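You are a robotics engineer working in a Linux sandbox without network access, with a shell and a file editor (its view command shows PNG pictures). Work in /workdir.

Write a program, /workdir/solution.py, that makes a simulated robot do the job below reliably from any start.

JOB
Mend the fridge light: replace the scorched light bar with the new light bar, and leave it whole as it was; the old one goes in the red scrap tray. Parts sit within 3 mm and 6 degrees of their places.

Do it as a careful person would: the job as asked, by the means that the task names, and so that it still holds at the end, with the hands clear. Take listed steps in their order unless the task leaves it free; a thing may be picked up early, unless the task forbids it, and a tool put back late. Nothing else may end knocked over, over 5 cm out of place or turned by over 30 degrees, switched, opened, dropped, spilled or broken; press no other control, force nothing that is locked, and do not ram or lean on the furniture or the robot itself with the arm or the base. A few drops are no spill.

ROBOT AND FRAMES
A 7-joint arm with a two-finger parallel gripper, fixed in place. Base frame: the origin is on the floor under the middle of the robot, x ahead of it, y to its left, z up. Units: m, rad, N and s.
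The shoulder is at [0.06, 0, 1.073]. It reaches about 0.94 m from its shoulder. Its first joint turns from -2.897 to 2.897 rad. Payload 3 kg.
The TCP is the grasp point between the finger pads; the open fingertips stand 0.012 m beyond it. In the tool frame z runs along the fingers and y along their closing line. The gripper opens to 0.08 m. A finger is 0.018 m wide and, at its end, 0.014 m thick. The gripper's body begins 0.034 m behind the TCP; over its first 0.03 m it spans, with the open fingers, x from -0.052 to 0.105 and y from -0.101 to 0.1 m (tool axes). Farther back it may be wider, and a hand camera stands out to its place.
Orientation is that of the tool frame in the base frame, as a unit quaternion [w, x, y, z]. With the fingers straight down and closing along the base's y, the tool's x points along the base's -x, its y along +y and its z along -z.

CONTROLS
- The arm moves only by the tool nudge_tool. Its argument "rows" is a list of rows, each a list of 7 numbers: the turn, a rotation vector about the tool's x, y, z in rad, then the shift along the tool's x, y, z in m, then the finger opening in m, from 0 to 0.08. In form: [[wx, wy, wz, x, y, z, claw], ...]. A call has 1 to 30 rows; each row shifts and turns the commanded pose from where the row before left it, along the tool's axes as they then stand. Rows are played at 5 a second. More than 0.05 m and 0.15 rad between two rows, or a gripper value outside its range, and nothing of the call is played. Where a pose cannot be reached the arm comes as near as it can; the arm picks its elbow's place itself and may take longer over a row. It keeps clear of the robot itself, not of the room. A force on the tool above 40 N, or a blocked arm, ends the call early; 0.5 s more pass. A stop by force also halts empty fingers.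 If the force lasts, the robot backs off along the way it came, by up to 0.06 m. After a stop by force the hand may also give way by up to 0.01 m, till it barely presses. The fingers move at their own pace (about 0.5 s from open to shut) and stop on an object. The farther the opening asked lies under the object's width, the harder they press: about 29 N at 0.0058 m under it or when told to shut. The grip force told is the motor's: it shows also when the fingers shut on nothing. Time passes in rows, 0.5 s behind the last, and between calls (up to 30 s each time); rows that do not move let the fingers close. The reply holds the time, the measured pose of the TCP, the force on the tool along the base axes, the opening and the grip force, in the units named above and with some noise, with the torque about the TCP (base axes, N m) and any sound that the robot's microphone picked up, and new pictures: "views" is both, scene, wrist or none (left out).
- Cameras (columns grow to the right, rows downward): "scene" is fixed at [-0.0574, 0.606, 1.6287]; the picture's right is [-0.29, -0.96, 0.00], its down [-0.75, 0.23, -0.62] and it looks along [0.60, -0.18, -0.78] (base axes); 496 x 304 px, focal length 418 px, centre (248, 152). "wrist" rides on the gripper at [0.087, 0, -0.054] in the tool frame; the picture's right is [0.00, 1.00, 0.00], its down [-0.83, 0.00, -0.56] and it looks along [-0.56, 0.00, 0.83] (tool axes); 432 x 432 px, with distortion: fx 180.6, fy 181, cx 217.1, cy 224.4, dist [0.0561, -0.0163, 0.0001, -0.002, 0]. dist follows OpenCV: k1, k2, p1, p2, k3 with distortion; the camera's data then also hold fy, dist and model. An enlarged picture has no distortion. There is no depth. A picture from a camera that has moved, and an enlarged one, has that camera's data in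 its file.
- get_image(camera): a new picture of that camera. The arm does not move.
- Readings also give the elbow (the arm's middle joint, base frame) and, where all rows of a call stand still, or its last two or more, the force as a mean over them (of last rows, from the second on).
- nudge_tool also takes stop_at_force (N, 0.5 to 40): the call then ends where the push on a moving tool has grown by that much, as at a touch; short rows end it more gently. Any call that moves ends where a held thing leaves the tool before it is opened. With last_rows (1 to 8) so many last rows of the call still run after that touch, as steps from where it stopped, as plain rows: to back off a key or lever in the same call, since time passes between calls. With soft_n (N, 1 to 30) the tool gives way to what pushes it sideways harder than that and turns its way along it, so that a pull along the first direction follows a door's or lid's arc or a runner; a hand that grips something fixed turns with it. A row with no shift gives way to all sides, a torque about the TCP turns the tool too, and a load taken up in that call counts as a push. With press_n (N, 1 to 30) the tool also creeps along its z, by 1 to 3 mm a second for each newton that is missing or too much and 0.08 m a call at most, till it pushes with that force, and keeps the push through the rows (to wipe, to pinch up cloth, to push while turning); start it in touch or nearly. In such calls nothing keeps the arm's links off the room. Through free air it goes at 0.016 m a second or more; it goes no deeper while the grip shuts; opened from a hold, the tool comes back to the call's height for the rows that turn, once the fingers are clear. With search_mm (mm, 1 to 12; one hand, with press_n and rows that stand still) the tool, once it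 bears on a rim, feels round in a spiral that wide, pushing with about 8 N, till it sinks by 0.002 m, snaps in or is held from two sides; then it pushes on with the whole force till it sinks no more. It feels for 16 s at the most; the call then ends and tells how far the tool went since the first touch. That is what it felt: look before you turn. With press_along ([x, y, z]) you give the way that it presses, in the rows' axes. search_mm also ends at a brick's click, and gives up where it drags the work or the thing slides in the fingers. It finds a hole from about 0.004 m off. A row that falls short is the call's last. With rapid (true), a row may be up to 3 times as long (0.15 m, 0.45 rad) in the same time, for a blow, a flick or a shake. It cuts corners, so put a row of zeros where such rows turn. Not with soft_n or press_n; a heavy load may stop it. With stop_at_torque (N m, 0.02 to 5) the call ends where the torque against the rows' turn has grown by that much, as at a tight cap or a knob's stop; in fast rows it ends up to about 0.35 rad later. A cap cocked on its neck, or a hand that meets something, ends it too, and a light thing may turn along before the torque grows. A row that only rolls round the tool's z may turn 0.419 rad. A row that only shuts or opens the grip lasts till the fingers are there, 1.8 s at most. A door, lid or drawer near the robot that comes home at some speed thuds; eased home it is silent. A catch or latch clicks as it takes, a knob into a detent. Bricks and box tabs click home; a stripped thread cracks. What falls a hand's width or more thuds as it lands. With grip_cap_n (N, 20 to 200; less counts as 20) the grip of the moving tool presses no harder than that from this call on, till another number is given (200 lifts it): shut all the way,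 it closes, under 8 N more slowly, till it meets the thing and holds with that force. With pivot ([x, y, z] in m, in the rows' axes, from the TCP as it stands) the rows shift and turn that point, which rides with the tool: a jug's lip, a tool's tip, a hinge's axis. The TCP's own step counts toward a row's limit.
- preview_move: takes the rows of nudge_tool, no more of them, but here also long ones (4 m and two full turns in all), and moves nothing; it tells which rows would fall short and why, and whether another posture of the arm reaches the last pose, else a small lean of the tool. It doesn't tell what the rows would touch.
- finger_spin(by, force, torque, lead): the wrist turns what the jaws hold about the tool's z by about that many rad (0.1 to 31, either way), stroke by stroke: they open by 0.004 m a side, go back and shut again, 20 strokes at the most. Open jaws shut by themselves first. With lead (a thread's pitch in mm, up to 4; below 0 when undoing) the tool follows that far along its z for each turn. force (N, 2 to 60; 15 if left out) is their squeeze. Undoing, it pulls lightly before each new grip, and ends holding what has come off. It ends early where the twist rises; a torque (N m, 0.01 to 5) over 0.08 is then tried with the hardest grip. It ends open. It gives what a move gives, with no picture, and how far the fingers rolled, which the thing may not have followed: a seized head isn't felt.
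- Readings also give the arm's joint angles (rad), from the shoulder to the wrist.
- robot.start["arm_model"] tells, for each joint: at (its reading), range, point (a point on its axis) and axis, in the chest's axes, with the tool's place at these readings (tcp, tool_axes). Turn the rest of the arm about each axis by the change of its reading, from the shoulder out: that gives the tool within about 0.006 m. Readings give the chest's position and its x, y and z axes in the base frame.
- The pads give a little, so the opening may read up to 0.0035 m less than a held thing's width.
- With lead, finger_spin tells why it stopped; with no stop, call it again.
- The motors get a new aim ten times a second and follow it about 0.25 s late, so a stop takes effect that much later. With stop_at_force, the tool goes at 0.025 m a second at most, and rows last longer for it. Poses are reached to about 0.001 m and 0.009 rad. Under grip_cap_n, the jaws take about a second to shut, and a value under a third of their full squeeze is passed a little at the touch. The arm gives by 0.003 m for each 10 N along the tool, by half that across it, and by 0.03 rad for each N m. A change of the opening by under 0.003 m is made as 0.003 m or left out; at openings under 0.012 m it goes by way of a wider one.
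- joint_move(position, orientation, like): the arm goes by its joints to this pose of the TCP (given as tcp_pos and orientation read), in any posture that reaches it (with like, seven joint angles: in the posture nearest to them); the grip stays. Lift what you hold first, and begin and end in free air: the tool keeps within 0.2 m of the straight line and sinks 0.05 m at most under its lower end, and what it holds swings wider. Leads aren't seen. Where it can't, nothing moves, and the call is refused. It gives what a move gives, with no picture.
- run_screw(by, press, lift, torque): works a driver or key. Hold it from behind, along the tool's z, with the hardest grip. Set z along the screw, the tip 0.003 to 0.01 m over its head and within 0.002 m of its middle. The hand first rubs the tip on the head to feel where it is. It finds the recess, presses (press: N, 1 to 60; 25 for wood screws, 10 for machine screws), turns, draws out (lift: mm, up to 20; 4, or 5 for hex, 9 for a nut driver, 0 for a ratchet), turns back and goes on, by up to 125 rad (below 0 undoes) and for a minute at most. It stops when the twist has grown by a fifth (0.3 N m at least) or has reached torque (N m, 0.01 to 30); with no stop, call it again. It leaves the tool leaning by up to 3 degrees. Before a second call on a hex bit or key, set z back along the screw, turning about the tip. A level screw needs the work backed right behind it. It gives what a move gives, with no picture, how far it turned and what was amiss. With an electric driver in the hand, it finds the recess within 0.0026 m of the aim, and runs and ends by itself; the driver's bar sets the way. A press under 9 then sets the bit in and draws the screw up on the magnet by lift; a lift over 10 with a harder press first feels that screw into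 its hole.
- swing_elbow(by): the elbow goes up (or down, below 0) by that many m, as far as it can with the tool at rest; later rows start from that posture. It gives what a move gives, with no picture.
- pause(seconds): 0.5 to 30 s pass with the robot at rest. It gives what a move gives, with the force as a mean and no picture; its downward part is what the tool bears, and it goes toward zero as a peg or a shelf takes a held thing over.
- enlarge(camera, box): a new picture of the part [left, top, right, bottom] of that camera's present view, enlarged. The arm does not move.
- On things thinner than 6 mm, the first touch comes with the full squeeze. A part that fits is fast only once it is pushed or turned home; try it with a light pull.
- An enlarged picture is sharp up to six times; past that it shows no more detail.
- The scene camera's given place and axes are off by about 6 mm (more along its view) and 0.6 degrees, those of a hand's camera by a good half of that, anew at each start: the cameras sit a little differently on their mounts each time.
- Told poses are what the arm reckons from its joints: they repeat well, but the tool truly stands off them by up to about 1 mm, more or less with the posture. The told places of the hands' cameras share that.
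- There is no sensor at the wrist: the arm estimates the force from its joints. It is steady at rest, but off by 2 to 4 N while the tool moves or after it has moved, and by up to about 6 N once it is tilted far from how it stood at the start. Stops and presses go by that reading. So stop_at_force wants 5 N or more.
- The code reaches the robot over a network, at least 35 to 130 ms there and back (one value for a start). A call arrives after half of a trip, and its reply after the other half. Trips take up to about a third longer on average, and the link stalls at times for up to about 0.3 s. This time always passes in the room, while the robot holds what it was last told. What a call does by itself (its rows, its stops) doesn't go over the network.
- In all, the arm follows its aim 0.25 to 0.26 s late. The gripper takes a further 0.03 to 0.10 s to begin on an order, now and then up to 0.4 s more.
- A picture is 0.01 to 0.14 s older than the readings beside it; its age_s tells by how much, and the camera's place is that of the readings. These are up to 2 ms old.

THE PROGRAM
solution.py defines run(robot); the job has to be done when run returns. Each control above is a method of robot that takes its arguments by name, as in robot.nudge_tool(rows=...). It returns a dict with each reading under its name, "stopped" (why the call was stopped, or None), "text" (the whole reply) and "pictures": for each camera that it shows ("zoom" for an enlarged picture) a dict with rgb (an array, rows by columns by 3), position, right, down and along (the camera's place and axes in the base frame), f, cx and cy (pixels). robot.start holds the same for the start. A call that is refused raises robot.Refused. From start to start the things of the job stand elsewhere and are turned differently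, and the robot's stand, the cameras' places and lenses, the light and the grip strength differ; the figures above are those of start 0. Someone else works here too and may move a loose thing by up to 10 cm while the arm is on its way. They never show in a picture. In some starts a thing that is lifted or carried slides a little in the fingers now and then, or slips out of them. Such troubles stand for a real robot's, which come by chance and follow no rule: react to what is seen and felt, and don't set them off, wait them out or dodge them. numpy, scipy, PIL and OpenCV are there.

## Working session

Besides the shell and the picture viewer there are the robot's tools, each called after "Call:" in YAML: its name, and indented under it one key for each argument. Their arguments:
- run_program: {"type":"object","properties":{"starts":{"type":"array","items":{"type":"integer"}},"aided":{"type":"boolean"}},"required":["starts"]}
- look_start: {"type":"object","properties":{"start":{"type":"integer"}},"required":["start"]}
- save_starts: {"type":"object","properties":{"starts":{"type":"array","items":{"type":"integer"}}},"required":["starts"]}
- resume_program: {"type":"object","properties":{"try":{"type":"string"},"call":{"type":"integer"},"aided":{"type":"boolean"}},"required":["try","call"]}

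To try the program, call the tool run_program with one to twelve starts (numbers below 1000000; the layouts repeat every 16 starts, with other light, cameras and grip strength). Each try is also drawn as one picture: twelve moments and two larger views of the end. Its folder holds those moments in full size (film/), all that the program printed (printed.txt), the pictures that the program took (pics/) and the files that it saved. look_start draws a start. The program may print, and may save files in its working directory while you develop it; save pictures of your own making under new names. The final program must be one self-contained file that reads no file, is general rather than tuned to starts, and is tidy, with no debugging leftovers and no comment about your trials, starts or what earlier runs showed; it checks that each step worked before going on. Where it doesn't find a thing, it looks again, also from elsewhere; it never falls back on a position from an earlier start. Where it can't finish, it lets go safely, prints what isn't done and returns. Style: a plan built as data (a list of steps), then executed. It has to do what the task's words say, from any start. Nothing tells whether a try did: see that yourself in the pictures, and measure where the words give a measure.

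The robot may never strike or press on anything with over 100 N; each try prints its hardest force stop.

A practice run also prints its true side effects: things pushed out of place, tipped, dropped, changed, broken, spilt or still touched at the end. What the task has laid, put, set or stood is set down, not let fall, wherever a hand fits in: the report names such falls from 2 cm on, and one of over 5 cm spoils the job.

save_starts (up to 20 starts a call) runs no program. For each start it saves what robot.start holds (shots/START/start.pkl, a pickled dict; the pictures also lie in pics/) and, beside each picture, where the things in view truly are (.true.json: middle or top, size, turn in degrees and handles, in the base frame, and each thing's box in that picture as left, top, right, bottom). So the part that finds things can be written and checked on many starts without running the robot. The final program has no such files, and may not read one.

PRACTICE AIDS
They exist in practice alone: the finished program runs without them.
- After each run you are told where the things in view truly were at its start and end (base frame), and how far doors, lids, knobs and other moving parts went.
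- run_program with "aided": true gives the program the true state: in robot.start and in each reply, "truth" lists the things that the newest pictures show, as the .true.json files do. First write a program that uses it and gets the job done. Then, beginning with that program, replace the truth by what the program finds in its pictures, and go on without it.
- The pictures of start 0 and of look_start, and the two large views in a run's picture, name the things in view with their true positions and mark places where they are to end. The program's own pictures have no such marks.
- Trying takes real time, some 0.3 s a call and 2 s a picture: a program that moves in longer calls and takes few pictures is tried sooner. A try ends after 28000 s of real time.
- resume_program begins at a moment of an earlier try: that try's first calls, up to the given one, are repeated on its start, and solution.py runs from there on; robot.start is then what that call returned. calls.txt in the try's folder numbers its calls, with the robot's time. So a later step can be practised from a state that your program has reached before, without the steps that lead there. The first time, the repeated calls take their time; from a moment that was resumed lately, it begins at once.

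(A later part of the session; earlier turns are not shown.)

```bash
cd /workdir; cat dev/src/a_head.py dev/src/b_models.py
```

```text
"""Mend the fridge light: strip it, scrap the scorched bar and rebuild it round the new one."""
import itertools
from contextlib import suppress
from dataclasses import dataclass, replace

import cv2
import numpy as np
from numpy.linalg import inv, norm
from scipy.spatial import ConvexHull
from scipy.spatial.transform import Rotation

# What is to be done, how, and with what. The light is rebuilt in the leaflet's order.
PLAN = [
    ("find the light and measure its place", "find_light"),
    ("find the tray and the new bar", "survey"),
    ("take the cover off", "move", "cover", "bench"),
    ("take the diffuser out", "move", "diffuser", "bench"),
    ("pull the first clip", "move", "first clip", "bench"),
    ("pull the second clip", "move", "second clip", "bench"),
    ("lift the reflector off", "move", "reflector", "bench"),
    ("lay the scorched bar in the scrap tray", "move", "scorched bar", "tray"),
    ("set the new bar on the pins", "move", "new bar", "seat"),
    ("put the reflector back", "move", "reflector", "seat"),
    ("push the second clip home", "move", "second clip", "seat"),
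    ("push the first clip home", "move", "first clip", "seat"),
    ("put the diffuser back", "move", "diffuser", "seat"),
    ("snap the cover on", "move", "cover", "seat"),
]
ATTEMPTS = 16  # at each step


class Setback(Exception):
    """Something did not go as meant; the step can look again and retry."""


class Crowded(Setback):
    """The fingers have no room to take a part."""


class Stuck(Exception):
    """The job cannot be finished."""


# ---------------------------------------------------------------- poses and solids

def pose(shift=(0, 0, 0), turn=(0, 0, 0)):
    """The 4x4 pose with this position and rotation vector."""
    T = np.eye(4)
    T[:3, :3] = cv2.Rodrigues(np.array(turn, float))[0]
    T[:3, 3] = shift
    return T


def shift_of(T):
    return T[:3, 3]


def turn_of(T):
    return Rotation.from_matrix(T[:3, :3]).as_rotvec()


def heading_of(T):
    return np.arctan2(T[1, 0], T[0, 0])


def raised(T, height):
    return pose((0, 0, height)) @ T


def levelled(T):
    return pose(shift_of(T), (0, 0, heading_of(T)))


def moved(T, points):
    return np.asarray(points) @ T[:3, :3].T + T[:3, 3]


def grid(*axes):
    return np.array(list(itertools.product(*axes)), float)


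def span(low, high, step):
    return np.linspace(low, high, int(np.ceil((high - low) / step)) + 1)


def ring(radius, z, x=0.0, corners=24):
    angle = np.arange(corners) * 2 * np.pi / corners
    return np.c_[x + radius * np.cos(angle), radius * np.sin(angle), np.full(corners, z)]


def rect(length, width, z, x=0.0, y=0.0):
    return np.array([(x + i * length / 2, y + j * width / 2, z)
                     for i, j in ((1, 1), (-1, 1), (-1, -1), (1, -1))])


def block(length, width, bottom, top, x=0.0, bevel=0.0):
    """The corners of a box, with all its edges bevelled if asked."""
    if not bevel:
        return np.vstack([rect(length, width, z, x) for z in (bottom, top)])
    short, slim = length - 2 * bevel, width - 2 * bevel
    return np.vstack([block(short, slim, bottom, top, x),
                      block(length, slim, bottom + bevel, top - bevel, x),
                      block(short, width, bottom + bevel, top - bevel, x)])


def faces(points):
    """The planes (outward normal, offset) that bound the points' convex hull."""
    return np.unique(ConvexHull(points).equations.round(9), axis=0)


DOWN = pose(turn=(np.pi, 0, 0))  # from an upright thing's axes to those of the tool over it
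SLANT = np.pi / 4                # how the tool leans before a quarter turn, and after it


def tool_over(pitch, flip):
    """The axes of the tool over a thing, leaning towards the thing's x and turned about itself."""
    return pose(turn=(0, pitch, 0)) @ pose(turn=(0, 0, flip)) @ DOWN


# ---------------------------------------------------------------- the things and the hand

# How a colour changes across an edge, outside to inside: weights of R, G, B and |R - B|.
PALE, WARM, RED = (0, 0, 0, -1), (1, 0, -1, 0), (1, -1, 0, 0)
GREEN, BLUE, CREAM = (-0.5, 1, -0.5, 0), (-1, 0, 1, 0), (1, 0, -0.85, 0)
DARK, ANY = (-0.33, -0.33, -0.33, 0), (0, 0, 0, 0)

# Surface colours, whatever their brightness: blueness, greenness and how far they may be off.
HUES = {"bench": (0.29, 0, 0.14), "white": (0, 0, 0.14), "haze": (0.08, 0, 0.11),
        "red": (-0.48, -0.29, 0.3), "green": (0.2, 0.33, 0.2), "cream": (-0.12, 0.04, 0.11)}


class Shape:
    """Convex solids, seen by their outlines, and flat marks on them, each with its edge tint."""

    def __init__(self, solids, marks=()):
        pieces = [*solids, *marks]
        self.corners = np.vstack([points for points, _ in pieces])
        ends = np.cumsum([len(points) for points, _ in pieces])
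        spans = [(np.arange(end - len(points), end), tint)
                 for (points, tint), end in zip(pieces, ends)]
        self.solids, self.marks = spans[:len(solids)], spans[len(solids):]


@dataclass(eq=False)
class Kind:
    """A sort of thing. Its frame lies in the middle of its underside, with x along it."""
    size: tuple            # length, width, height
    shape: Shape
    sketch: list           # its look from above: (hue, outline), painted in this order
    bulk: list = None      # the solids to keep clear of, if not just its box
    grip_z: float = 0.0    # height of the TCP over its underside in a plain grasp
    opening: float = 0.0   # finger opening to take it with
    snaps: bool = False    # a push fit
    round: bool = False    # alike from all sides
    postures: list = None  # the ways in which it may come to lie after a fall
    # Only for a toppled thing:
    lie: np.ndarray = None  # the pose of the upright thing's frame in this one
    righted: "Kind" = None  # what a quarter turn about its y makes of it, its x going up
    grip_x: float = 0.0     # where along it to take it for that turn
    headings: int = 1       # how many headings to try in looking for it

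    def __post_init__(self):
        length, width, height = self.size
        self.postures = self.postures or [self]
        self.lie = np.eye(4) if self.lie is None else self.lie
        self.box = block(length, width, 0, height)
        self.bulk = self.bulk or [self.box]
        self.bounds = [faces(solid) for solid in self.bulk]
        self.skin = grid(span(-length / 2, length / 2, 0.012),
                         span(-width / 2, width / 2, 0.012), (0, height))


def toppled(kind, turn, righted=None, **changes):
    """A kind as it lies after a turn, to be taken near the edge over which it will be righted."""
    box = moved(pose(turn=turn), kind.box)
    lie = pose((*-box.mean(0)[:2], -box[:, 2].min()), turn)
    length, width, height = size = tuple(np.ptp(box, axis=0))
    low = height < 0.05  # else it may show against the room instead of the bench
    shape = Shape([(moved(lie, kind.shape.corners[index]), tint if tint and low else ANY)
                   for index, tint in kind.shape.solids])
    grip = {"grip_x": max(length / 2 - 0.015, 0.017 - length / 2) if righted else 0.0,
            "grip_z": max(height - 0.015, 0.017), "opening": kind.opening + width - kind.size[1]}
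    return replace(kind, size=size, shape=shape, bulk=None, lie=lie, righted=righted,
                   **{**grip, **changes})


def on_bench(hue, length, width, z):
    """The sketch of a plain thing, seen at about the height z, with bench all round it."""
    off = 0.009 + 0.6 * z
    return [(hue, rect(length, width, z)),
            *[("bench", rect(length, 0.012, z, y=side * (width / 2 + off))) for side in (1, -1)],
            *[("bench", rect(0.012, width, z, x=side * (length / 2 + off))) for side in (1, -1)]]


def top_outline(length, width, height, tint):
    """The shape of a see-through box, of which only the top shows well."""
    return Shape([(block(length, width, height - 0.0015, height - 0.0005), tint)])


def light_bar(leds):
    solids = [(block(0.132, 0.024, 0, 0.012), PALE),
              *[(block(0.008, 0.007, 0.0123, 0.0137, x), WARM) for x in leds]]
    marks = [(rect(0.094, 0.014, 0.0124), BLUE),
             *[(ring(0.0037, 0.012, x, 12), DARK) for x in PINS]]
    return Kind((0.132, 0.024, 0.012), Shape(solids, marks),
                on_bench("white", 0.132, 0.024, 0.008), grip_z=0.0168, opening=0.038)


PINS, PIN_TOP = (0.056, -0.056), 0.064
NEW_BAR = light_bar(leds=(-0.036, -0.012, 0.012, 0.036))
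SCORCHED_BAR = light_bar(leds=(-0.036, 0.036))
REFLECTOR_FENCE = [*[block(0.003, 0.033, 0.01, 0.013, x) for x in (-0.04, 0.04)],
                   *[block(0.083, 0.003, 0.01, 0.013) + (0, y, 0) for y in (-0.015, 0.015)]]
REFLECTOR_RIMS = [rect(0.136, 0.0338, 0.01), rect(0.096, 0.016, 0.01),
                  *[ring(0.0037, 0.01, x, 12) for x in PINS]]
REFLECTOR = Kind(
    (0.136, 0.034, 0.013),
    Shape([(solid, None) for solid in (block(0.136, 0.034, 0, 0.01), *REFLECTOR_FENCE)],
          [(rim, ANY) for rim in (*REFLECTOR_RIMS, rect(0.083, 0.033, 0.013))]),
    on_bench("white", 0.136, 0.034, 0.01), grip_z=0.0145, opening=0.054)
CLIP_BODY = np.vstack([ring(0.008, 0), ring(0.008, 0.0125), ring(0.0066, 0.0146)])
CLIP = Kind(
    (0.016, 0.016, 0.0146), Shape([(CLIP_BODY, GREEN)]),
    [("green", ring(0.008, 0.008)), *[("not green", rect(0.012, 0.012, 0.008, x, y))
                                      for x, y in grid((-0.017, 0.017), (-0.017, 0.017))]],
    grip_z=0.015, opening=0.036, snaps=True, round=True)
DIFFUSER = Kind(
    (0.076, 0.026, 0.013), Shape([(block(0.0764, 0.0262, 0, 0.0133, bevel=0.002), CREAM)]),
    on_bench("cream", 0.076, 0.026, 0.008), grip_z=0.017, opening=0.046)
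COVER = Kind(
    (0.1545, 0.0503, 0.042), top_outline(0.1545, 0.0503, 0.042, PALE),
    on_bench("haze", 0.16, 0.056, 0.03), grip_z=0.032, opening=0.074, snaps=True)
TRAY = Kind(
    (0.18, 0.11, 0.024), Shape([(block(0.18, 0.11, 0, 0.024), RED)]),
    on_bench("red", 0.18, 0.11, 0.018),
    bulk=[block(0.006, 0.11, 0, 0.024, x) for x in (-0.087, 0.087)]
    + [block(0.18, 0.006, 0, 0.024) + (0, y, 0) for y in (-0.052, 0.052)])
TRAY_FLOOR = (0.168, 0.098, 0.004)
JIG_SOLIDS = [(block(0.2, 0.1, 0, 0.0125, bevel=0.002), PALE), (block(0.244, 0.024, 0, 0.004), PALE),
              (block(0.164, 0.06, 0.012, 0.034), None),
              *[(block(0.018, 0.04, 0.0125, 0.028, x, 0.0015), RED) for x in (-0.089, 0.089)]]
JIG = Kind(
    (0.244, 0.1, 0.076), Shape(JIG_SOLIDS), on_bench("white", 0.2, 0.1, 0.02),
    bulk=[block(0.2, 0.1, 0, 0.0125), block(0.244, 0.024, 0, 0.007),
          block(0.196, 0.04, 0, 0.028), block(0.164, 0.06, 0, 0.036),
          *[block(0.005, 0.005, 0, PIN_TOP, x) for x in PINS]])
COVERED_JIG = replace(JIG, shape=Shape([*JIG_SOLIDS, (block(0.1545, 0.0503, 0.034, 0.0757), PALE)]))
# The leaflet's frame lies in its front edge, from which it leans back over its foot.
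LEAFLET_RUNGS = [rect(0.42, 0.002, z, y=0.001 + 0.553 * z) for z in (0, 0.08, 0.265)]
LEAFLET = Kind(
    (0.42, 0.2, 0.265),
    Shape([(np.vstack(LEAFLET_RUNGS[:2]), PALE), (np.vstack(LEAFLET_RUNGS[1:]), None),
           (block(0.42, 0.19, 0, 0.002) + (0, 0.105, 0), PALE)]),
    [("white", rect(0.4, 0.03, 0, y=0.022)),
     *[("bench", rect(0.1, 0.02, 0, x, -0.016)) for x in (-0.15, -0.05, 0.05, 0.15)],
     *[("bench", rect(0.03, 0.03, 0, x)) for x in (-0.235, 0.235)]],
    bulk=[np.vstack([*LEAFLET_RUNGS, rect(0.42, 0.002, 0, y=0.2)])])

# Toppled parts are righted a quarter turn at a time; a long one is stood on its end on the way.
ON_ITS_END, ON_ITS_BACK, ON_ITS_SIDE = (0, np.pi / 2, 0), (0, np.pi, 0), (np.pi / 2, 0, 0)
LYING_CLIP = toppled(CLIP, ON_ITS_END, CLIP, grip_x=0, grip_z=0.014, round=False, headings=12)
UPTURNED_CLIP = toppled(CLIP, ON_ITS_BACK, LYING_CLIP, grip_x=0, grip_z=0.015)
CLIP.postures += [UPTURNED_CLIP, LYING_CLIP]
for long_part in (NEW_BAR, REFLECTOR, DIFFUSER, COVER, SCORCHED_BAR):
    standing = None if long_part is SCORCHED_BAR else toppled(long_part, ON_ITS_END, long_part)
    long_part.postures += [toppled(long_part, ON_ITS_SIDE, standing, headings=2)]
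    if long_part is not DIFFUSER:
        long_part.postures.insert(1, toppled(long_part, ON_ITS_BACK, standing))
UPTURNED_REFLECTOR = REFLECTOR.postures[1]  # its sides mirror the bench, so only rims show
UPTURNED_REFLECTOR.shape = Shape([(UPTURNED_REFLECTOR.box, None)],
                                 [(rim + (0, 0, 0.003), ANY) for rim in REFLECTOR_RIMS])
_, UPTURNED_COVER, LYING_COVER = COVER.postures
LYING_COVER.grip_x, LYING_COVER.grip_z = 0.07, 0.043  # its open side offers only a corner
UPTURNED_COVER.shape = Shape([(UPTURNED_COVER.box, PALE)])
for posture, tint in ((LYING_COVER, PALE), (LYING_COVER.righted, ANY)):
    posture.shape = top_outline(*posture.size, tint)

# The light's parts from the bottom up, and their seats in the jig's frame.
SEATS = {
    "scorched bar": (SCORCHED_BAR, (0, 0, 0.034)),
    "new bar": (NEW_BAR, (0, 0, 0.034)),
    "reflector": (REFLECTOR, (0, 0, 0.046)),
    "first clip": (CLIP, (PINS[0], 0, 0.056)),
    "second clip": (CLIP, (PINS[1], 0, 0.056)),
    "diffuser": (DIFFUSER, (0, 0, 0.056)),
    "cover": (COVER, (0, 0, 0.034)),
}

FINGERTIP = 0.0126  # how far the fingers stand beyond the TCP
WIDE_OPEN = 0.08
HAND_BODY = np.vstack(
    [grid(span(-0.035, 0.035, 0.014), span(-0.101, 0.101, 0.014), [-0.034]),
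     grid(span(-0.052, 0.105, 0.014), span(-0.05, 0.05, 0.014), [-0.034]),
     grid((-0.03, 0, 0.03), (-0.102, 0.102), span(-0.094, -0.046, 0.012)),
     grid((-0.053, 0.11), span(-0.05, 0.05, 0.017), span(-0.082, -0.046, 0.012))]
    + [ring(0.065, z, corners=10) for z in (-0.12, -0.17, -0.22, -0.27)])


def fingers(opening):
    """The solids of both fingers in the tool's frame: for each its tip and its shank."""
    tip = grid((-0.009, 0.009), (0, 0.014), (-0.006, FINGERTIP))
    shank = np.vstack([grid((-0.01, 0.01), (0.004, 0.015), [-0.006]),
                       grid((-0.011, 0.011), (0.006, 0.028), [-0.034])])
    return [(solid + (0, opening / 2, 0)) * (1, side, 1)
            for solid in (tip, shank) for side in (1, -1)]


def hand_points(opening):
    """Points all over the hand, in the tool's frame."""
    tips = grid(span(-0.009, 0.009, 0.005), opening / 2 + span(0, 0.014, 0.005), [FINGERTIP])
    return np.vstack([tips, tips * (1, -1, 1), *fingers(opening), HAND_BODY])
```

```bash
cd /workdir; cat dev/src/c_vision.py
```

```text
# ---------------------------------------------------------------- seeing

def camera_pose(picture):
    axes = np.array([picture[axis] for axis in ("right", "down", "along")]).T
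    return pose(picture["position"], Rotation.from_matrix(axes).as_rotvec())


def hues_of(rgb):
    r, g, b = np.moveaxis(rgb + 4.0, -1, 0)
    return (b - r) / (b + r), (2 * g - r - b) / (2 * g + r + b)


def white_balance(rgb):
    """Channel gains that give the bench, the picture's one large blue area, its own hue."""
    smooth = cv2.blur(rgb.astype(np.float32), (5, 5))
    blueness = hues_of(smooth)[0]
    bench = np.median(smooth[abs(blueness - np.percentile(blueness, 92)) < 0.05], axis=0)
    gains = np.array([1 - HUES["bench"][0], 1, 1 + HUES["bench"][0]]) / (bench + 4)
    return (gains * (160 + 4)).astype(np.float32)


class View:
    """A picture without distortion, its camera's pose, and the solids that hide parts of it."""

    def __init__(self, picture, gains, correction=np.eye(4)):
        self.rgb = picture["rgb"].astype(np.float32) * gains
        self.size = np.array(self.rgb.shape[1::-1])
        self.focal = picture["f"]
        self.centre = np.array([picture["cx"], picture["cy"]]) - 0.5
        self.camera = camera_pose(picture) @ correction
        self.tool = None
        self.hand = []
        smooth = cv2.GaussianBlur(self.rgb, (0, 0), 0.8)
        self.channels = np.dstack([smooth, abs(smooth[..., 0] - smooth[..., 2])])

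    def pixels(self, points):
        """Where points given in the camera's frame show."""
        return self.focal * points[..., :2] / np.maximum(points[..., 2:], 1e-3) + self.centre

    def screens(self, solids):
        """The faces, in the camera's frame, of the hand and of these solids."""
        return [faces(moved(inv(self.camera), solid)) for solid in [*self.hand, *solids]]


class Chart:
    """A view laid out flat, as seen from straight above, on the level through a middle point."""

    def __init__(self, view, middle, half, cell=0.0025):
        self.origin, self.cell = np.array(middle) - (half, half, 0), cell
        x, y = np.meshgrid(*[np.arange(0, 2 * half, cell)] * 2)
        points = moved(inv(view.camera), self.origin + np.dstack([x, y, 0 * x]))
        at = view.pixels(points).astype(np.float32)
        shown = np.ones(view.rgb.shape[:2], np.uint8)
        for solid in view.hand:
            outline = view.pixels(moved(inv(view.camera), solid)).clip(-9999, 9999)
            cv2.fillConvexPoly(shown, cv2.convexHull(outline.astype(np.int32)), 0)
        shown = cv2.erode(shown, np.ones((5, 5), np.uint8))
        self.seen = cv2.remap(shown, at, None, cv2.INTER_NEAREST) > 0
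        self.hues = hues_of(cv2.remap(view.channels[..., :3], at, None, cv2.INTER_LINEAR))

    def likeness(self, hue, unseen=0.4):
        blueness, greenness, spread = HUES[hue.split()[-1]]
        alike = np.exp(-(np.hypot(self.hues[0] - blueness, self.hues[1] - greenness) / spread) ** 2)
        alike = 1 - alike if hue.startswith("not") else alike
        return np.where(self.seen, alike, unseen).astype(np.float32)

    def room(self):
        """Each cell's distance from anything that is not bare bench, and from the bench's edge."""
        bare = (self.likeness("bench", unseen=0) > 0.3).astype(np.uint8)
        whole = cv2.morphologyEx(bare | ~self.seen, cv2.MORPH_CLOSE, np.ones((75, 75), np.uint8))
        return [cv2.distanceTransform(area, cv2.DIST_L2, 3) * self.cell for area in (bare, whole)]

    def cells(self, points):
        """Rows and columns of these points, kept within the chart."""
        index = np.round((points - self.origin)[..., :2] / self.cell).astype(int)
        index = index.clip(0, len(self.seen) - 1)
        return index[..., 1], index[..., 0]

    def matches(self, sketch, turns, count=4):
        """The (score, x, y, heading) of the places that look most like the sketch."""
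        maps = {hue: self.likeness(hue) for hue, _ in sketch}
        half = int(max(norm(outline[:, :2], axis=1).max() for _, outline in sketch) / self.cell) + 1
        peaks = []
        for turn in turns:
            layers = np.full((2 * half + 1,) * 2, -1, np.int32)
            for k, (_, outline) in enumerate(sketch):
                corners = moved(pose(turn=(0, 0, turn)), outline)[:, :2] / self.cell + half
                cv2.fillConvexPoly(layers, np.round(corners * 16).astype(np.int32), k, shift=4)
            score = 1.0
            for k, (hue, _) in enumerate(sketch):
                kernel = (layers == k).astype(np.float32)
                share = cv2.filter2D(maps[hue], -1, kernel / kernel.sum(),
                                     borderType=cv2.BORDER_CONSTANT).clip(0)
                score = score * (np.sqrt(0.05 + 0.95 * share) if k else share ** 2)
            for _ in range(count):
                _, best, _, cell = cv2.minMaxLoc(score)
                peaks.append((best, *(self.origin[:2] + self.cell * np.array(cell)), turn))
                cv2.circle(score, cell, half * 2 // 3, 0, -1)
        found = []
        for score, x, y, turn in sorted(peaks, reverse=True):
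            if all(np.hypot(x - u, y - v) > 0.6 * half * self.cell or abs(np.sin(turn - other)) > 0.5
                   for _, u, v, other in found):
                found.append((score, x, y, turn))
        return found[:count]


def ray_hits(planes, points, margin):
    """Whether the lines of sight through the points meet a solid, and whether before them."""
    along, gap = points @ planes[:, :3].T, margin - planes[:, 3]
    depth = gap / np.where(abs(along) < 1e-12, 1e-12, along)
    near = np.where(along < 0, depth, 0).max(1)
    meets = near < np.where(along >= 0, depth, np.inf).min(1)
    return meets, meets & (near < 1)


def edge_samples(view, shape, corners, screens):
    """Points on a shape's visible edges: corner indices, place between them, normal and tint."""
    pixels = view.pixels(corners)
    hulls = [faces(corners[index]) for index, _ in shape.solids]
    loops = [(index[ConvexHull(pixels[index], qhull_options="QJ").vertices], tint, k)
             for k, (index, tint) in enumerate(shape.solids) if tint]
    for index, tint in shape.marks:
        x, y = pixels[index].T
        if x @ np.roll(y, -1) < y @ np.roll(x, -1):
            loops.append((index[::-1], tint, None))
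    found = [np.zeros((0, 9))]
    for first, tint, own in loops:
        second = np.roll(first, -1)
        length = norm(pixels[second] - pixels[first], axis=1)
        count = np.clip(length // 6, length > 1.5, 80).astype(int)
        t = np.concatenate([(np.arange(n) + 0.5) / max(n, 1) for n in count])
        i, j = np.repeat(first, count), np.repeat(second, count)
        t = t * corners[i, 2] / (t * corners[i, 2] + (1 - t) * corners[j, 2])
        points = corners[i] + t[:, None] * (corners[j] - corners[i])
        side = pixels[j] - pixels[i]
        normal = side[:, ::-1] * (1, -1) / norm(side, axis=1, keepdims=True)
        at = view.pixels(points)
        keep = ((at > 3) & (at < view.size - 4)).all(1) & (points[:, 2] > 0.01)
        nearby = [(planes, -0.0003) for k, planes in enumerate(hulls) if k != own]
        for planes, margin in nearby + [(planes, 0.001) for planes in screens]:
            if tint is PALE and own is not None:  # a pale outline shows only against the bench
                keep &= ~ray_hits(planes, points, 0.0007)[0]
            else:
                keep &= ~ray_hits(planes, points, margin)[1]
        found.append(np.c_[i, j, t, normal, np.tile(tint, (len(t), 1))][keep])
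    found = np.vstack(found)
    return *found[:, :2].T.astype(int), found[:, 2:3], found[:, 3:5], found[:, 5:]


def nearest_edges(view, at, normal, tint, reach):
    """How far along each normal the picture has an edge of that tint, and whether it has one."""
    offsets = np.arange(-np.ceil(reach) - 2, np.ceil(reach) + 2.1, 0.5)
    profile = 0
    for aside in (-2, 0, 2):
        line = (at + aside * normal[:, ::-1] * (-1, 1))[:, None] + offsets[:, None] * normal[:, None]
        profile = profile + cv2.remap(view.channels, line.astype(np.float32), None,
                                      cv2.INTER_LINEAR, borderMode=cv2.BORDER_REPLICATE) / 3
    step = profile[:, :-4] - profile[:, 4:]
    gain = np.where(tint.any(1)[:, None], np.einsum("nsc,nc->ns", step, tint),
                    norm(step[..., :3], axis=2) / 2)
    before, here, after, offsets = gain[:, :-2], gain[:, 1:-1], gain[:, 2:], offsets[3:-3]
    peaks = np.where((here >= before) & (here > after), here, 0)
    k = (peaks * np.exp(-0.7 * (offsets / reach) ** 2)).argmax(1)
    pick = np.arange(len(k)), k
    bend = np.minimum(before[pick] - 2 * here[pick] + after[pick], -1e-6)
    between = np.clip((before[pick] - after[pick]) / bend, -1, 1) / 4
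    return offsets[k] + between, peaks[pick] > 7


def fit_edges(sights, shape, slack, reach):
    """Parameters that lay a shape's edges on those of some pictures, and their support.

    A sight is a view, its screens, and the shape's pose in its camera for given parameters.
    Slack is how far each parameter may stray from zero, reach how far off an edge may be.
    Support is the share of the edges that agree, lessened if some parameter is not borne out.
    """
    slack = np.array(slack, float)
    x = np.zeros(len(slack))
    while True:
        columns = []
        for view, screens, place in sights:
            corners = moved(place(x), shape.corners)
            i, j, t, normal, tint = edge_samples(view, shape, corners, screens)
            if len(i) < 12:
                return x, 0.0
            points = shape.corners[i] + t * (shape.corners[j] - shape.corners[i])
            at = view.pixels(moved(place(x), points))
            slope = [((view.pixels(moved(place(x + 1e-6 * e), points)) - at) * normal).sum(1) / 1e-6
                     for e in np.eye(len(x))]
            scale = view.focal / np.median(corners[i, 2])
            window = max(2.0, reach * scale)
            columns.append((np.array(slope).T, *nearest_edges(view, at, normal, tint, window),
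                            np.full(len(i), window), np.full(len(i), max(1.3, 0.0004 * scale))))
        slope, offset, found, window, near = map(np.concatenate, zip(*columns))
        change = np.zeros(len(x))
        for softness in (0.6, 0.4, 0.25, 0.25):
            miss = (offset - slope @ change) / (softness * window)
            weight = found / (1 + miss ** 2) ** 2 / np.maximum(1, window / 3) ** 2
            change = np.linalg.solve(slope.T @ (slope * weight[:, None]) + np.diag(slack ** -2),
                                     slope.T @ (weight * offset) - x / slack ** 2)
        x = x + change
        if reach < 0.0006:
            agree, say = found & (abs(offset - slope @ change) < near), slope ** 2 + 1e-9
            return x, np.sqrt(agree.mean() * (agree @ say / say.sum(0)).min())
        reach *= 0.65


def fit_pose(views, kind, guesses, slack, reach, hidden_by=()):
    """The pose near one of the guesses at which a thing shows best in the views, and how well."""
    screens, fits = [view.screens(hidden_by) for view in views], []
    if kind.round:
        slack = (*slack[:5], 1e-5)
    for guess in guesses:
        sights = [(view, planes, lambda x, start=inv(view.camera) @ guess: start @ pose(x[:3], x[3:]))
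                  for view, planes in zip(views, screens)]
        x, support = fit_edges(sights, kind.shape, slack, reach)
        fits.append((guess @ pose(x[:3], x[3:]), support))
        if support > 0.95:
            break
    return max(fits, key=lambda fit: fit[1])


def tell_ends(view, kind, T):
    """A clip's kind and pose, put right by the dark bore that tells its foot from its head."""
    lying = kind is LYING_CLIP
    middle = inv(view.camera) @ T @ pose((0, 0, kind.size[2] / 2), (0, lying * np.pi / 2, 0))
    facing = -shift_of(middle) @ middle[:3, 2] / norm(shift_of(middle))
    if abs(facing) < 0.3:
        return kind, T
    rings = [ring(radius, np.sign(facing) * CLIP.size[2] / 2) for radius in (0.0015, 0.0053)]
    at = view.pixels(moved(middle, rings)).astype(np.float32)
    bore, rim = np.median(cv2.remap(view.rgb[..., 1], at, None, cv2.INTER_LINEAR), axis=1)
    foot = bore < 0.75 * rim
    if lying:
        return kind, T @ pose(turn=(0, 0, np.pi * (foot == (facing > 0))))
    return UPTURNED_CLIP if foot else CLIP, T


def tell_faces(view, kind, T):
    """A reflector's kind and pose, put right by whether its fence shows across its two rails."""
    tops = {REFLECTOR: 0.01, UPTURNED_REFLECTOR: 0.013}
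    if kind not in tops:
        return kind, T
    lines = (grid((0.04, -0.04), (0.011, -0.011), [tops[kind]])[:, None]
             + grid(span(-0.005, 0.005, 0.001), [0], [0]))
    at = view.pixels(moved(inv(view.camera) @ T, lines)).astype(np.float32)
    shade = cv2.remap(view.channels[..., 1], at, None, cv2.INTER_LINEAR) + 1
    fenced = np.median(abs(np.diff(shade, 2)).max(1) / shade.mean(1)) > 0.13
    told = REFLECTOR if fenced else UPTURNED_REFLECTOR
    return told, T @ pose((0, 0, tops[kind] - tops[told]))


def tell_rim(view, kind, T):
    """The cover's kind and pose, put right by whether bench shows just inside its long edges."""
    if kind is LYING_COVER:
        return kind, T
    lines = [grid(span(-0.06, 0.06, 0.01), [y], [kind.size[2]]) for y in (-0.0195, 0.0195)]
    at = view.pixels(moved(inv(view.camera) @ T, lines)).astype(np.float32)
    blueness, _ = hues_of(cv2.remap(view.channels[..., :3], at, None, cv2.INTER_LINEAR))
    return UPTURNED_COVER if np.median(blueness, axis=1).max() > 0.18 else COVER, T


# For parts whose outline is alike either way up.
TELLERS = {CLIP: tell_ends, REFLECTOR: tell_faces, COVER: tell_rim}


def edge_nearness(view, blur):
    """For each of eight directions, how near each pixel is to an edge that runs that way."""
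    dx, dy = (cv2.Sobel(view.channels[..., :3], -1, *order) / 8 for order in ((1, 0), (0, 1)))
    steepest = np.hypot(dx, dy).argmax(2)[..., None]
    dx, dy = (np.take_along_axis(d, steepest, 2)[..., 0] for d in (dx, dy))
    maps = []
    for angle in np.arange(8) * np.pi / 8:
        aligned = np.sin(np.arctan2(dy, dx) - angle) ** 16 * np.tanh(np.hypot(dx, dy) / 4)
        widened = cv2.dilate(aligned.astype(np.float32), np.ones((blur, blur), np.uint8))
        maps.append(np.pad(cv2.GaussianBlur(widened, (0, 0), blur / 2)[1:-1, 1:-1], 1))
    return np.array(maps)


def scour(views, kind, middle):
    """Guesses at where a long part lies round a pose, face up but maybe leaning on something."""
    loops = [rect(*kind.size), *[kind.shape.corners[index] for index, _ in kind.shape.marks]]
    dashes = np.array([(a + t * (b - a), a + (t + 0.01) * (b - a))
                       for loop in loops if len(loop) == 4 for a, b in zip(loop, np.roll(loop, -1, 0))
                       for t in span(0.15, 0.85, 0.2 if norm(b - a) > 0.06 else 0.7)])

    def scores(tries, maps):
        turns = Rotation.from_rotvec(tries[:, 3:]).as_matrix()
        points = dashes.reshape(-1, 3) @ turns.transpose(0, 2, 1) + tries[:, None, :3]
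        total = 0
        for view, nearness in zip(views, maps):
            at = view.pixels(moved(inv(view.camera) @ middle, points))
            along = at[:, 1::2] - at[:, ::2]
            way = np.round(np.arctan2(along[..., 1], along[..., 0]) * 8 / np.pi).astype(int) % 8
            at = np.round(at[:, ::2]).clip(0, view.size - 1).astype(int)
            total = total + nearness[way, at[..., 1], at[..., 0]].mean(1)
        return total

    noise = np.random.default_rng(0).standard_normal
    tries = noise((300000, 6)) * (0.07, 0.03, 0.022, 0.12, 0.2, 0.2)
    maps = [edge_nearness(view, 7) for view in views]
    score = np.concatenate([scores(batch, maps) for batch in np.split(tries, 60)])
    for blur, kept in ((5, 1500), (3, 500)):
        maps = [edge_nearness(view, blur) for view in views]
        tries = tries[np.argsort(-score)[:kept]]
        score = scores(tries, maps)
        for _ in range(40):
            others = tries + noise(tries.shape) * (1, 0.5, 0.7, 25, 12, 8) * blur * 0.0006
            other = scores(others, maps)
            tries[other > score], score = others[other > score], np.maximum(score, other)
    guesses = []
    for x in tries[np.argsort(-score)]:
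        if all(abs((x - known) / (1, 1, 1, 50, 20, 20)).max() > 0.004 for known in guesses):
            guesses.append(x)
    return [middle @ pose(x[:3], x[3:]) for x in guesses[:25]]


class Eye:
    """The camera on the hand."""

    def __init__(self, robot, arm):
        self.robot, self.arm = robot, arm
        self.lens = robot.start["pictures"]["wrist"]
        self.mount = inv(arm.at) @ camera_pose(self.lens)
        self.correction = np.eye(4)
        self.gains = None

    def shoot(self, points=None):
        """A new view, enlarged round the points if any are given."""
        size = len(self.lens["rgb"])
        box = [0, 0, size, size]
        if points is not None:
            local = moved(inv(self.arm.at @ self.mount @ self.correction), points)
            at = self.lens["f"] * local[:, :2] / np.maximum(local[:, 2:], 0.01)
            at = (at + (self.lens["cx"], self.lens["cy"])).clip(0, size)
            half = int(np.clip(np.ptp(at, axis=0).max() / 2 + 10, size / 12, size / 2))
            x, y = ((at.min(0) + at.max(0)) / 2).clip(half, size - half).astype(int).tolist()
            box = [x - half, y - half, x + half, y + half]
        picture = self.robot.enlarge(camera="wrist", box=box)["pictures"]["zoom"]
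        if self.gains is None:
            self.gains = white_balance(picture["rgb"])
        view = View(picture, self.gains, self.correction)
        view.tool = camera_pose(picture) @ inv(self.mount)
        palm = block(0.026, 0.2, -0.06, -0.034)
        view.hand = [moved(view.tool, solid) for solid in (*fingers(self.arm.width), palm)]
        return view
```

```bash
cd /workdir; cat dev/src/d_arm.py
```

```text
# ---------------------------------------------------------------- moving

class Arm:
    """Turns paths of tool poses into rows, and knows roughly what the arm can reach."""

    GRIP_FORCE = 40
    GIVE = 0.00015  # m for each N across the tool
    UPPER_ARM, FOREARM, FOREARM_CRANK, FULL_STRETCH = 0.327, 0.393, 0.21, 0.719
    WRIST_DEPTH, WRIST_OFFSET = 0.207, 0.088

    def __init__(self, robot):
        self.robot, self.reading = robot, robot.start
        self.aim, self.claw = self.at, WIDE_OPEN
        self.snapped = False  # set when a push fit is heard going home
        model = robot.start["arm_model"]
        self.shoulder = np.add(robot.start["chest position"], model["point"][0])
        self.roll_range = model["range"][-1]

    @property
    def at(self):
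        w, x, y, z = self.reading["orientation"]
        return pose(self.reading["tcp_pos"], Rotation.from_quat([x, y, z, w]).as_rotvec())

    @property
    def width(self):
        return self.reading["width"]

    def polar(self, point):
        """A point's distance from the arm's axis, and its bearing."""
        x, y = (point - self.shoulder)[:2]
        return np.hypot(x, y), np.arctan2(y, x)

    def posture(self, T):
        """For a tool pose with the elbow up: the reach to spare, and the last joint's angle.

        Reach also ends where the hand lines up with the forearm: there the elbow is thrown out.
        """
        flange = (shift_of(T) - self.shoulder) @ T[:3, :3] - (0, 0, self.WRIST_DEPTH)
        wrist = T[:3, :3] @ (flange - (*flange[:2] * self.WRIST_OFFSET / norm(flange[:2]), 0))
        stretch = norm(wrist)
        corner = (stretch + (self.FOREARM ** 2 - self.UPPER_ARM ** 2) / stretch) / 2 / self.FOREARM
        slope = np.arccos(min(corner, 1)) - np.arcsin(wrist[2] / stretch) + self.FOREARM_CRANK
        forearm = pose(turn=(0, 0, np.arctan2(wrist[1], wrist[0]))) @ pose(turn=(0, slope, 0))
        (x, _, _), (y, _, _), (_, aside, up) = T[:3, :3].T @ forearm[:3, :3]
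        off_line = self.WRIST_DEPTH * (0.6 * abs(aside) - up) - 0.005
        low = np.mean(self.roll_range) - np.pi
        return (min(self.FULL_STRETCH - stretch, off_line),
                (np.arctan2(y, -x) - low) % (2 * np.pi) + low)

    def reaches(self, T, spare=0.0, spare_roll=0.1):
        (left, roll), (low, high) = self.posture(T), self.roll_range
        return left > spare and low + spare_roll < roll < high - spare_roll

    def easier(self, T):
        """This tool pose or its half turn, whichever leaves the last joint more play."""
        return min(T, T @ pose(turn=(0, 0, np.pi)),
                   key=lambda at: abs(self.posture(at)[1] - np.mean(self.roll_range)))

    def routes(self, goal):
        """Paths that go up, across and down to a pose, the lowest and the most direct first."""
        low, high = sorted((self.aim[2, 3], goal[2, 3]))
        for top in (*np.arange(high, low - 0.001, -0.03), *span(high + 0.015, high + 0.3, 0.015)):
            ends = [raised(T, top - T[2, 3]) for T in (self.aim, goal)]
            across = self.waypoints(ends)
            middle = across[len(across) // 2 + 1]
            inward = (self.shoulder - shift_of(middle)) * (0.15, 0.15, 0)
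            for detour in ([], [pose(inward) @ middle], [pose(2 * inward) @ middle],
                           [levelled(T) @ DOWN for T in ends]):
                path = [ends[0], *detour, ends[1], goal]
                yield [T for T, last in zip(path, [self.aim, *path])
                       if not np.allclose(T, last, atol=0.002)] or [goal]

    def waypoints(self, path, step=0.04):
        """Poses a row apart along a path, turning the way that keeps the wrist off its stop."""
        def split(T):
            heading = heading_of(T)
            wanted = self.polar(shift_of(T))[1] + np.pi - self.posture(T)[1]
            heading += 2 * np.pi * np.round((wanted - heading) / (2 * np.pi))
            return heading, pose(turn=turn_of(pose(turn=(0, 0, -heading)) @ T))

        poses = []
        for start, end in zip([self.aim, *path], path):
            (heading, lean), (end_heading, end_lean) = split(start), split(end)
            shift, swing = shift_of(end) - shift_of(start), end_heading - heading
            tilt = turn_of(inv(lean) @ end_lean)
            rows = int(np.ceil(max(norm(shift) / step, (abs(swing) + norm(tilt)) / 0.13, 1)))
            poses += poses[-1:]
            poses += [pose(shift_of(start) + t * shift, (0, 0, heading + t * swing))
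                      @ lean @ pose(turn=t * tilt) for t in np.arange(1, rows + 1) / rows]
        return poses

    def play(self, poses, **options):
        """Send poses as rows and keep track of the commanded pose; False if the arm stopped."""
        for first in range(0, len(poses), 30):
            batch = [self.aim, *poses[first:first + 30]]
            steps = [inv(a) @ b for a, b in zip(batch, batch[1:])]
            rows = [[*turn_of(step).tolist(), *shift_of(step).tolist(), float(self.claw)]
                    for step in steps]
            self.reading = self.robot.nudge_tool(rows=rows, grip_cap_n=self.GRIP_FORCE, **options)
            self.snapped |= "snap" in self.reading.get("heard", "")
            if self.reading["stopped"]:
                nearest = min(batch, key=lambda T: norm(shift_of(T - self.at)))
                self.aim = raised(nearest, self.at[2, 3] - nearest[2, 3])
                return False
            self.aim = self.at if "out of reach" in self.reading["text"] else batch[-1]
            if norm(shift_of(self.aim - batch[-1])) > 0.004:
                return False
        return True

    def follow(self, *path, step=0.04, **options):
        return self.play(self.waypoints(path, step), **options)

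    def feel_towards(self, T, step=0.002):
        """Move slowly to a pose; True if something is touched on the way."""
        return not self.follow(T, step=step, stop_at_force=6)

    def set_fingers(self, opening, rows=2):
        self.claw = opening
        if not self.play([self.aim] * rows):
            self.play([self.aim] * rows)

    def glide(self, *path, step=0.04):
        """Follow a path through free air, and there learn how far the commanded pose has drifted."""
        if not self.follow(*path, step=step):
            if "held thing" not in (self.reading["stopped"] or ""):
                with suppress(self.robot.Refused):
                    self.reading = self.robot.swing_elbow(by=0.2)
            raise Setback("the arm was stopped on its way")
        drift = inv(self.aim) @ self.at
        shift, turn = shift_of(drift), turn_of(drift)
        self.aim = self.aim @ pose(shift * (1 if norm(shift) > 0.0015 else 0.35),
                                   turn * (1 if norm(turn) > 0.012 else 0.2))

    def press(self):
        """Push along the fingers till it snaps, yielding to the side load if need be."""
        aside = np.zeros(3)
        for force in (27, 30, 30):
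            self.play([pose(aside) @ self.aim] * 6, press_n=force)
            if self.snapped:
                break
            aside = np.multiply(self.reading["force"], (self.GIVE, self.GIVE, 0))
        self.aim = raised(self.aim, self.at[2, 3] - self.aim[2, 3])

    def rub_towards(self, T):
        """Bear down lightly while moving across to over a pose."""
        self.follow(T, step=0.005, press_n=8)
        self.aim = raised(self.aim, self.at[2, 3] - self.aim[2, 3])

    def feel_for_hole(self):
        """Bear down lightly and spiral round until what is held sinks in."""
        self.play([self.aim] * 2, press_n=8, search_mm=3)
        self.aim = pose(shift_of(self.at) - shift_of(self.aim)) @ self.aim
```

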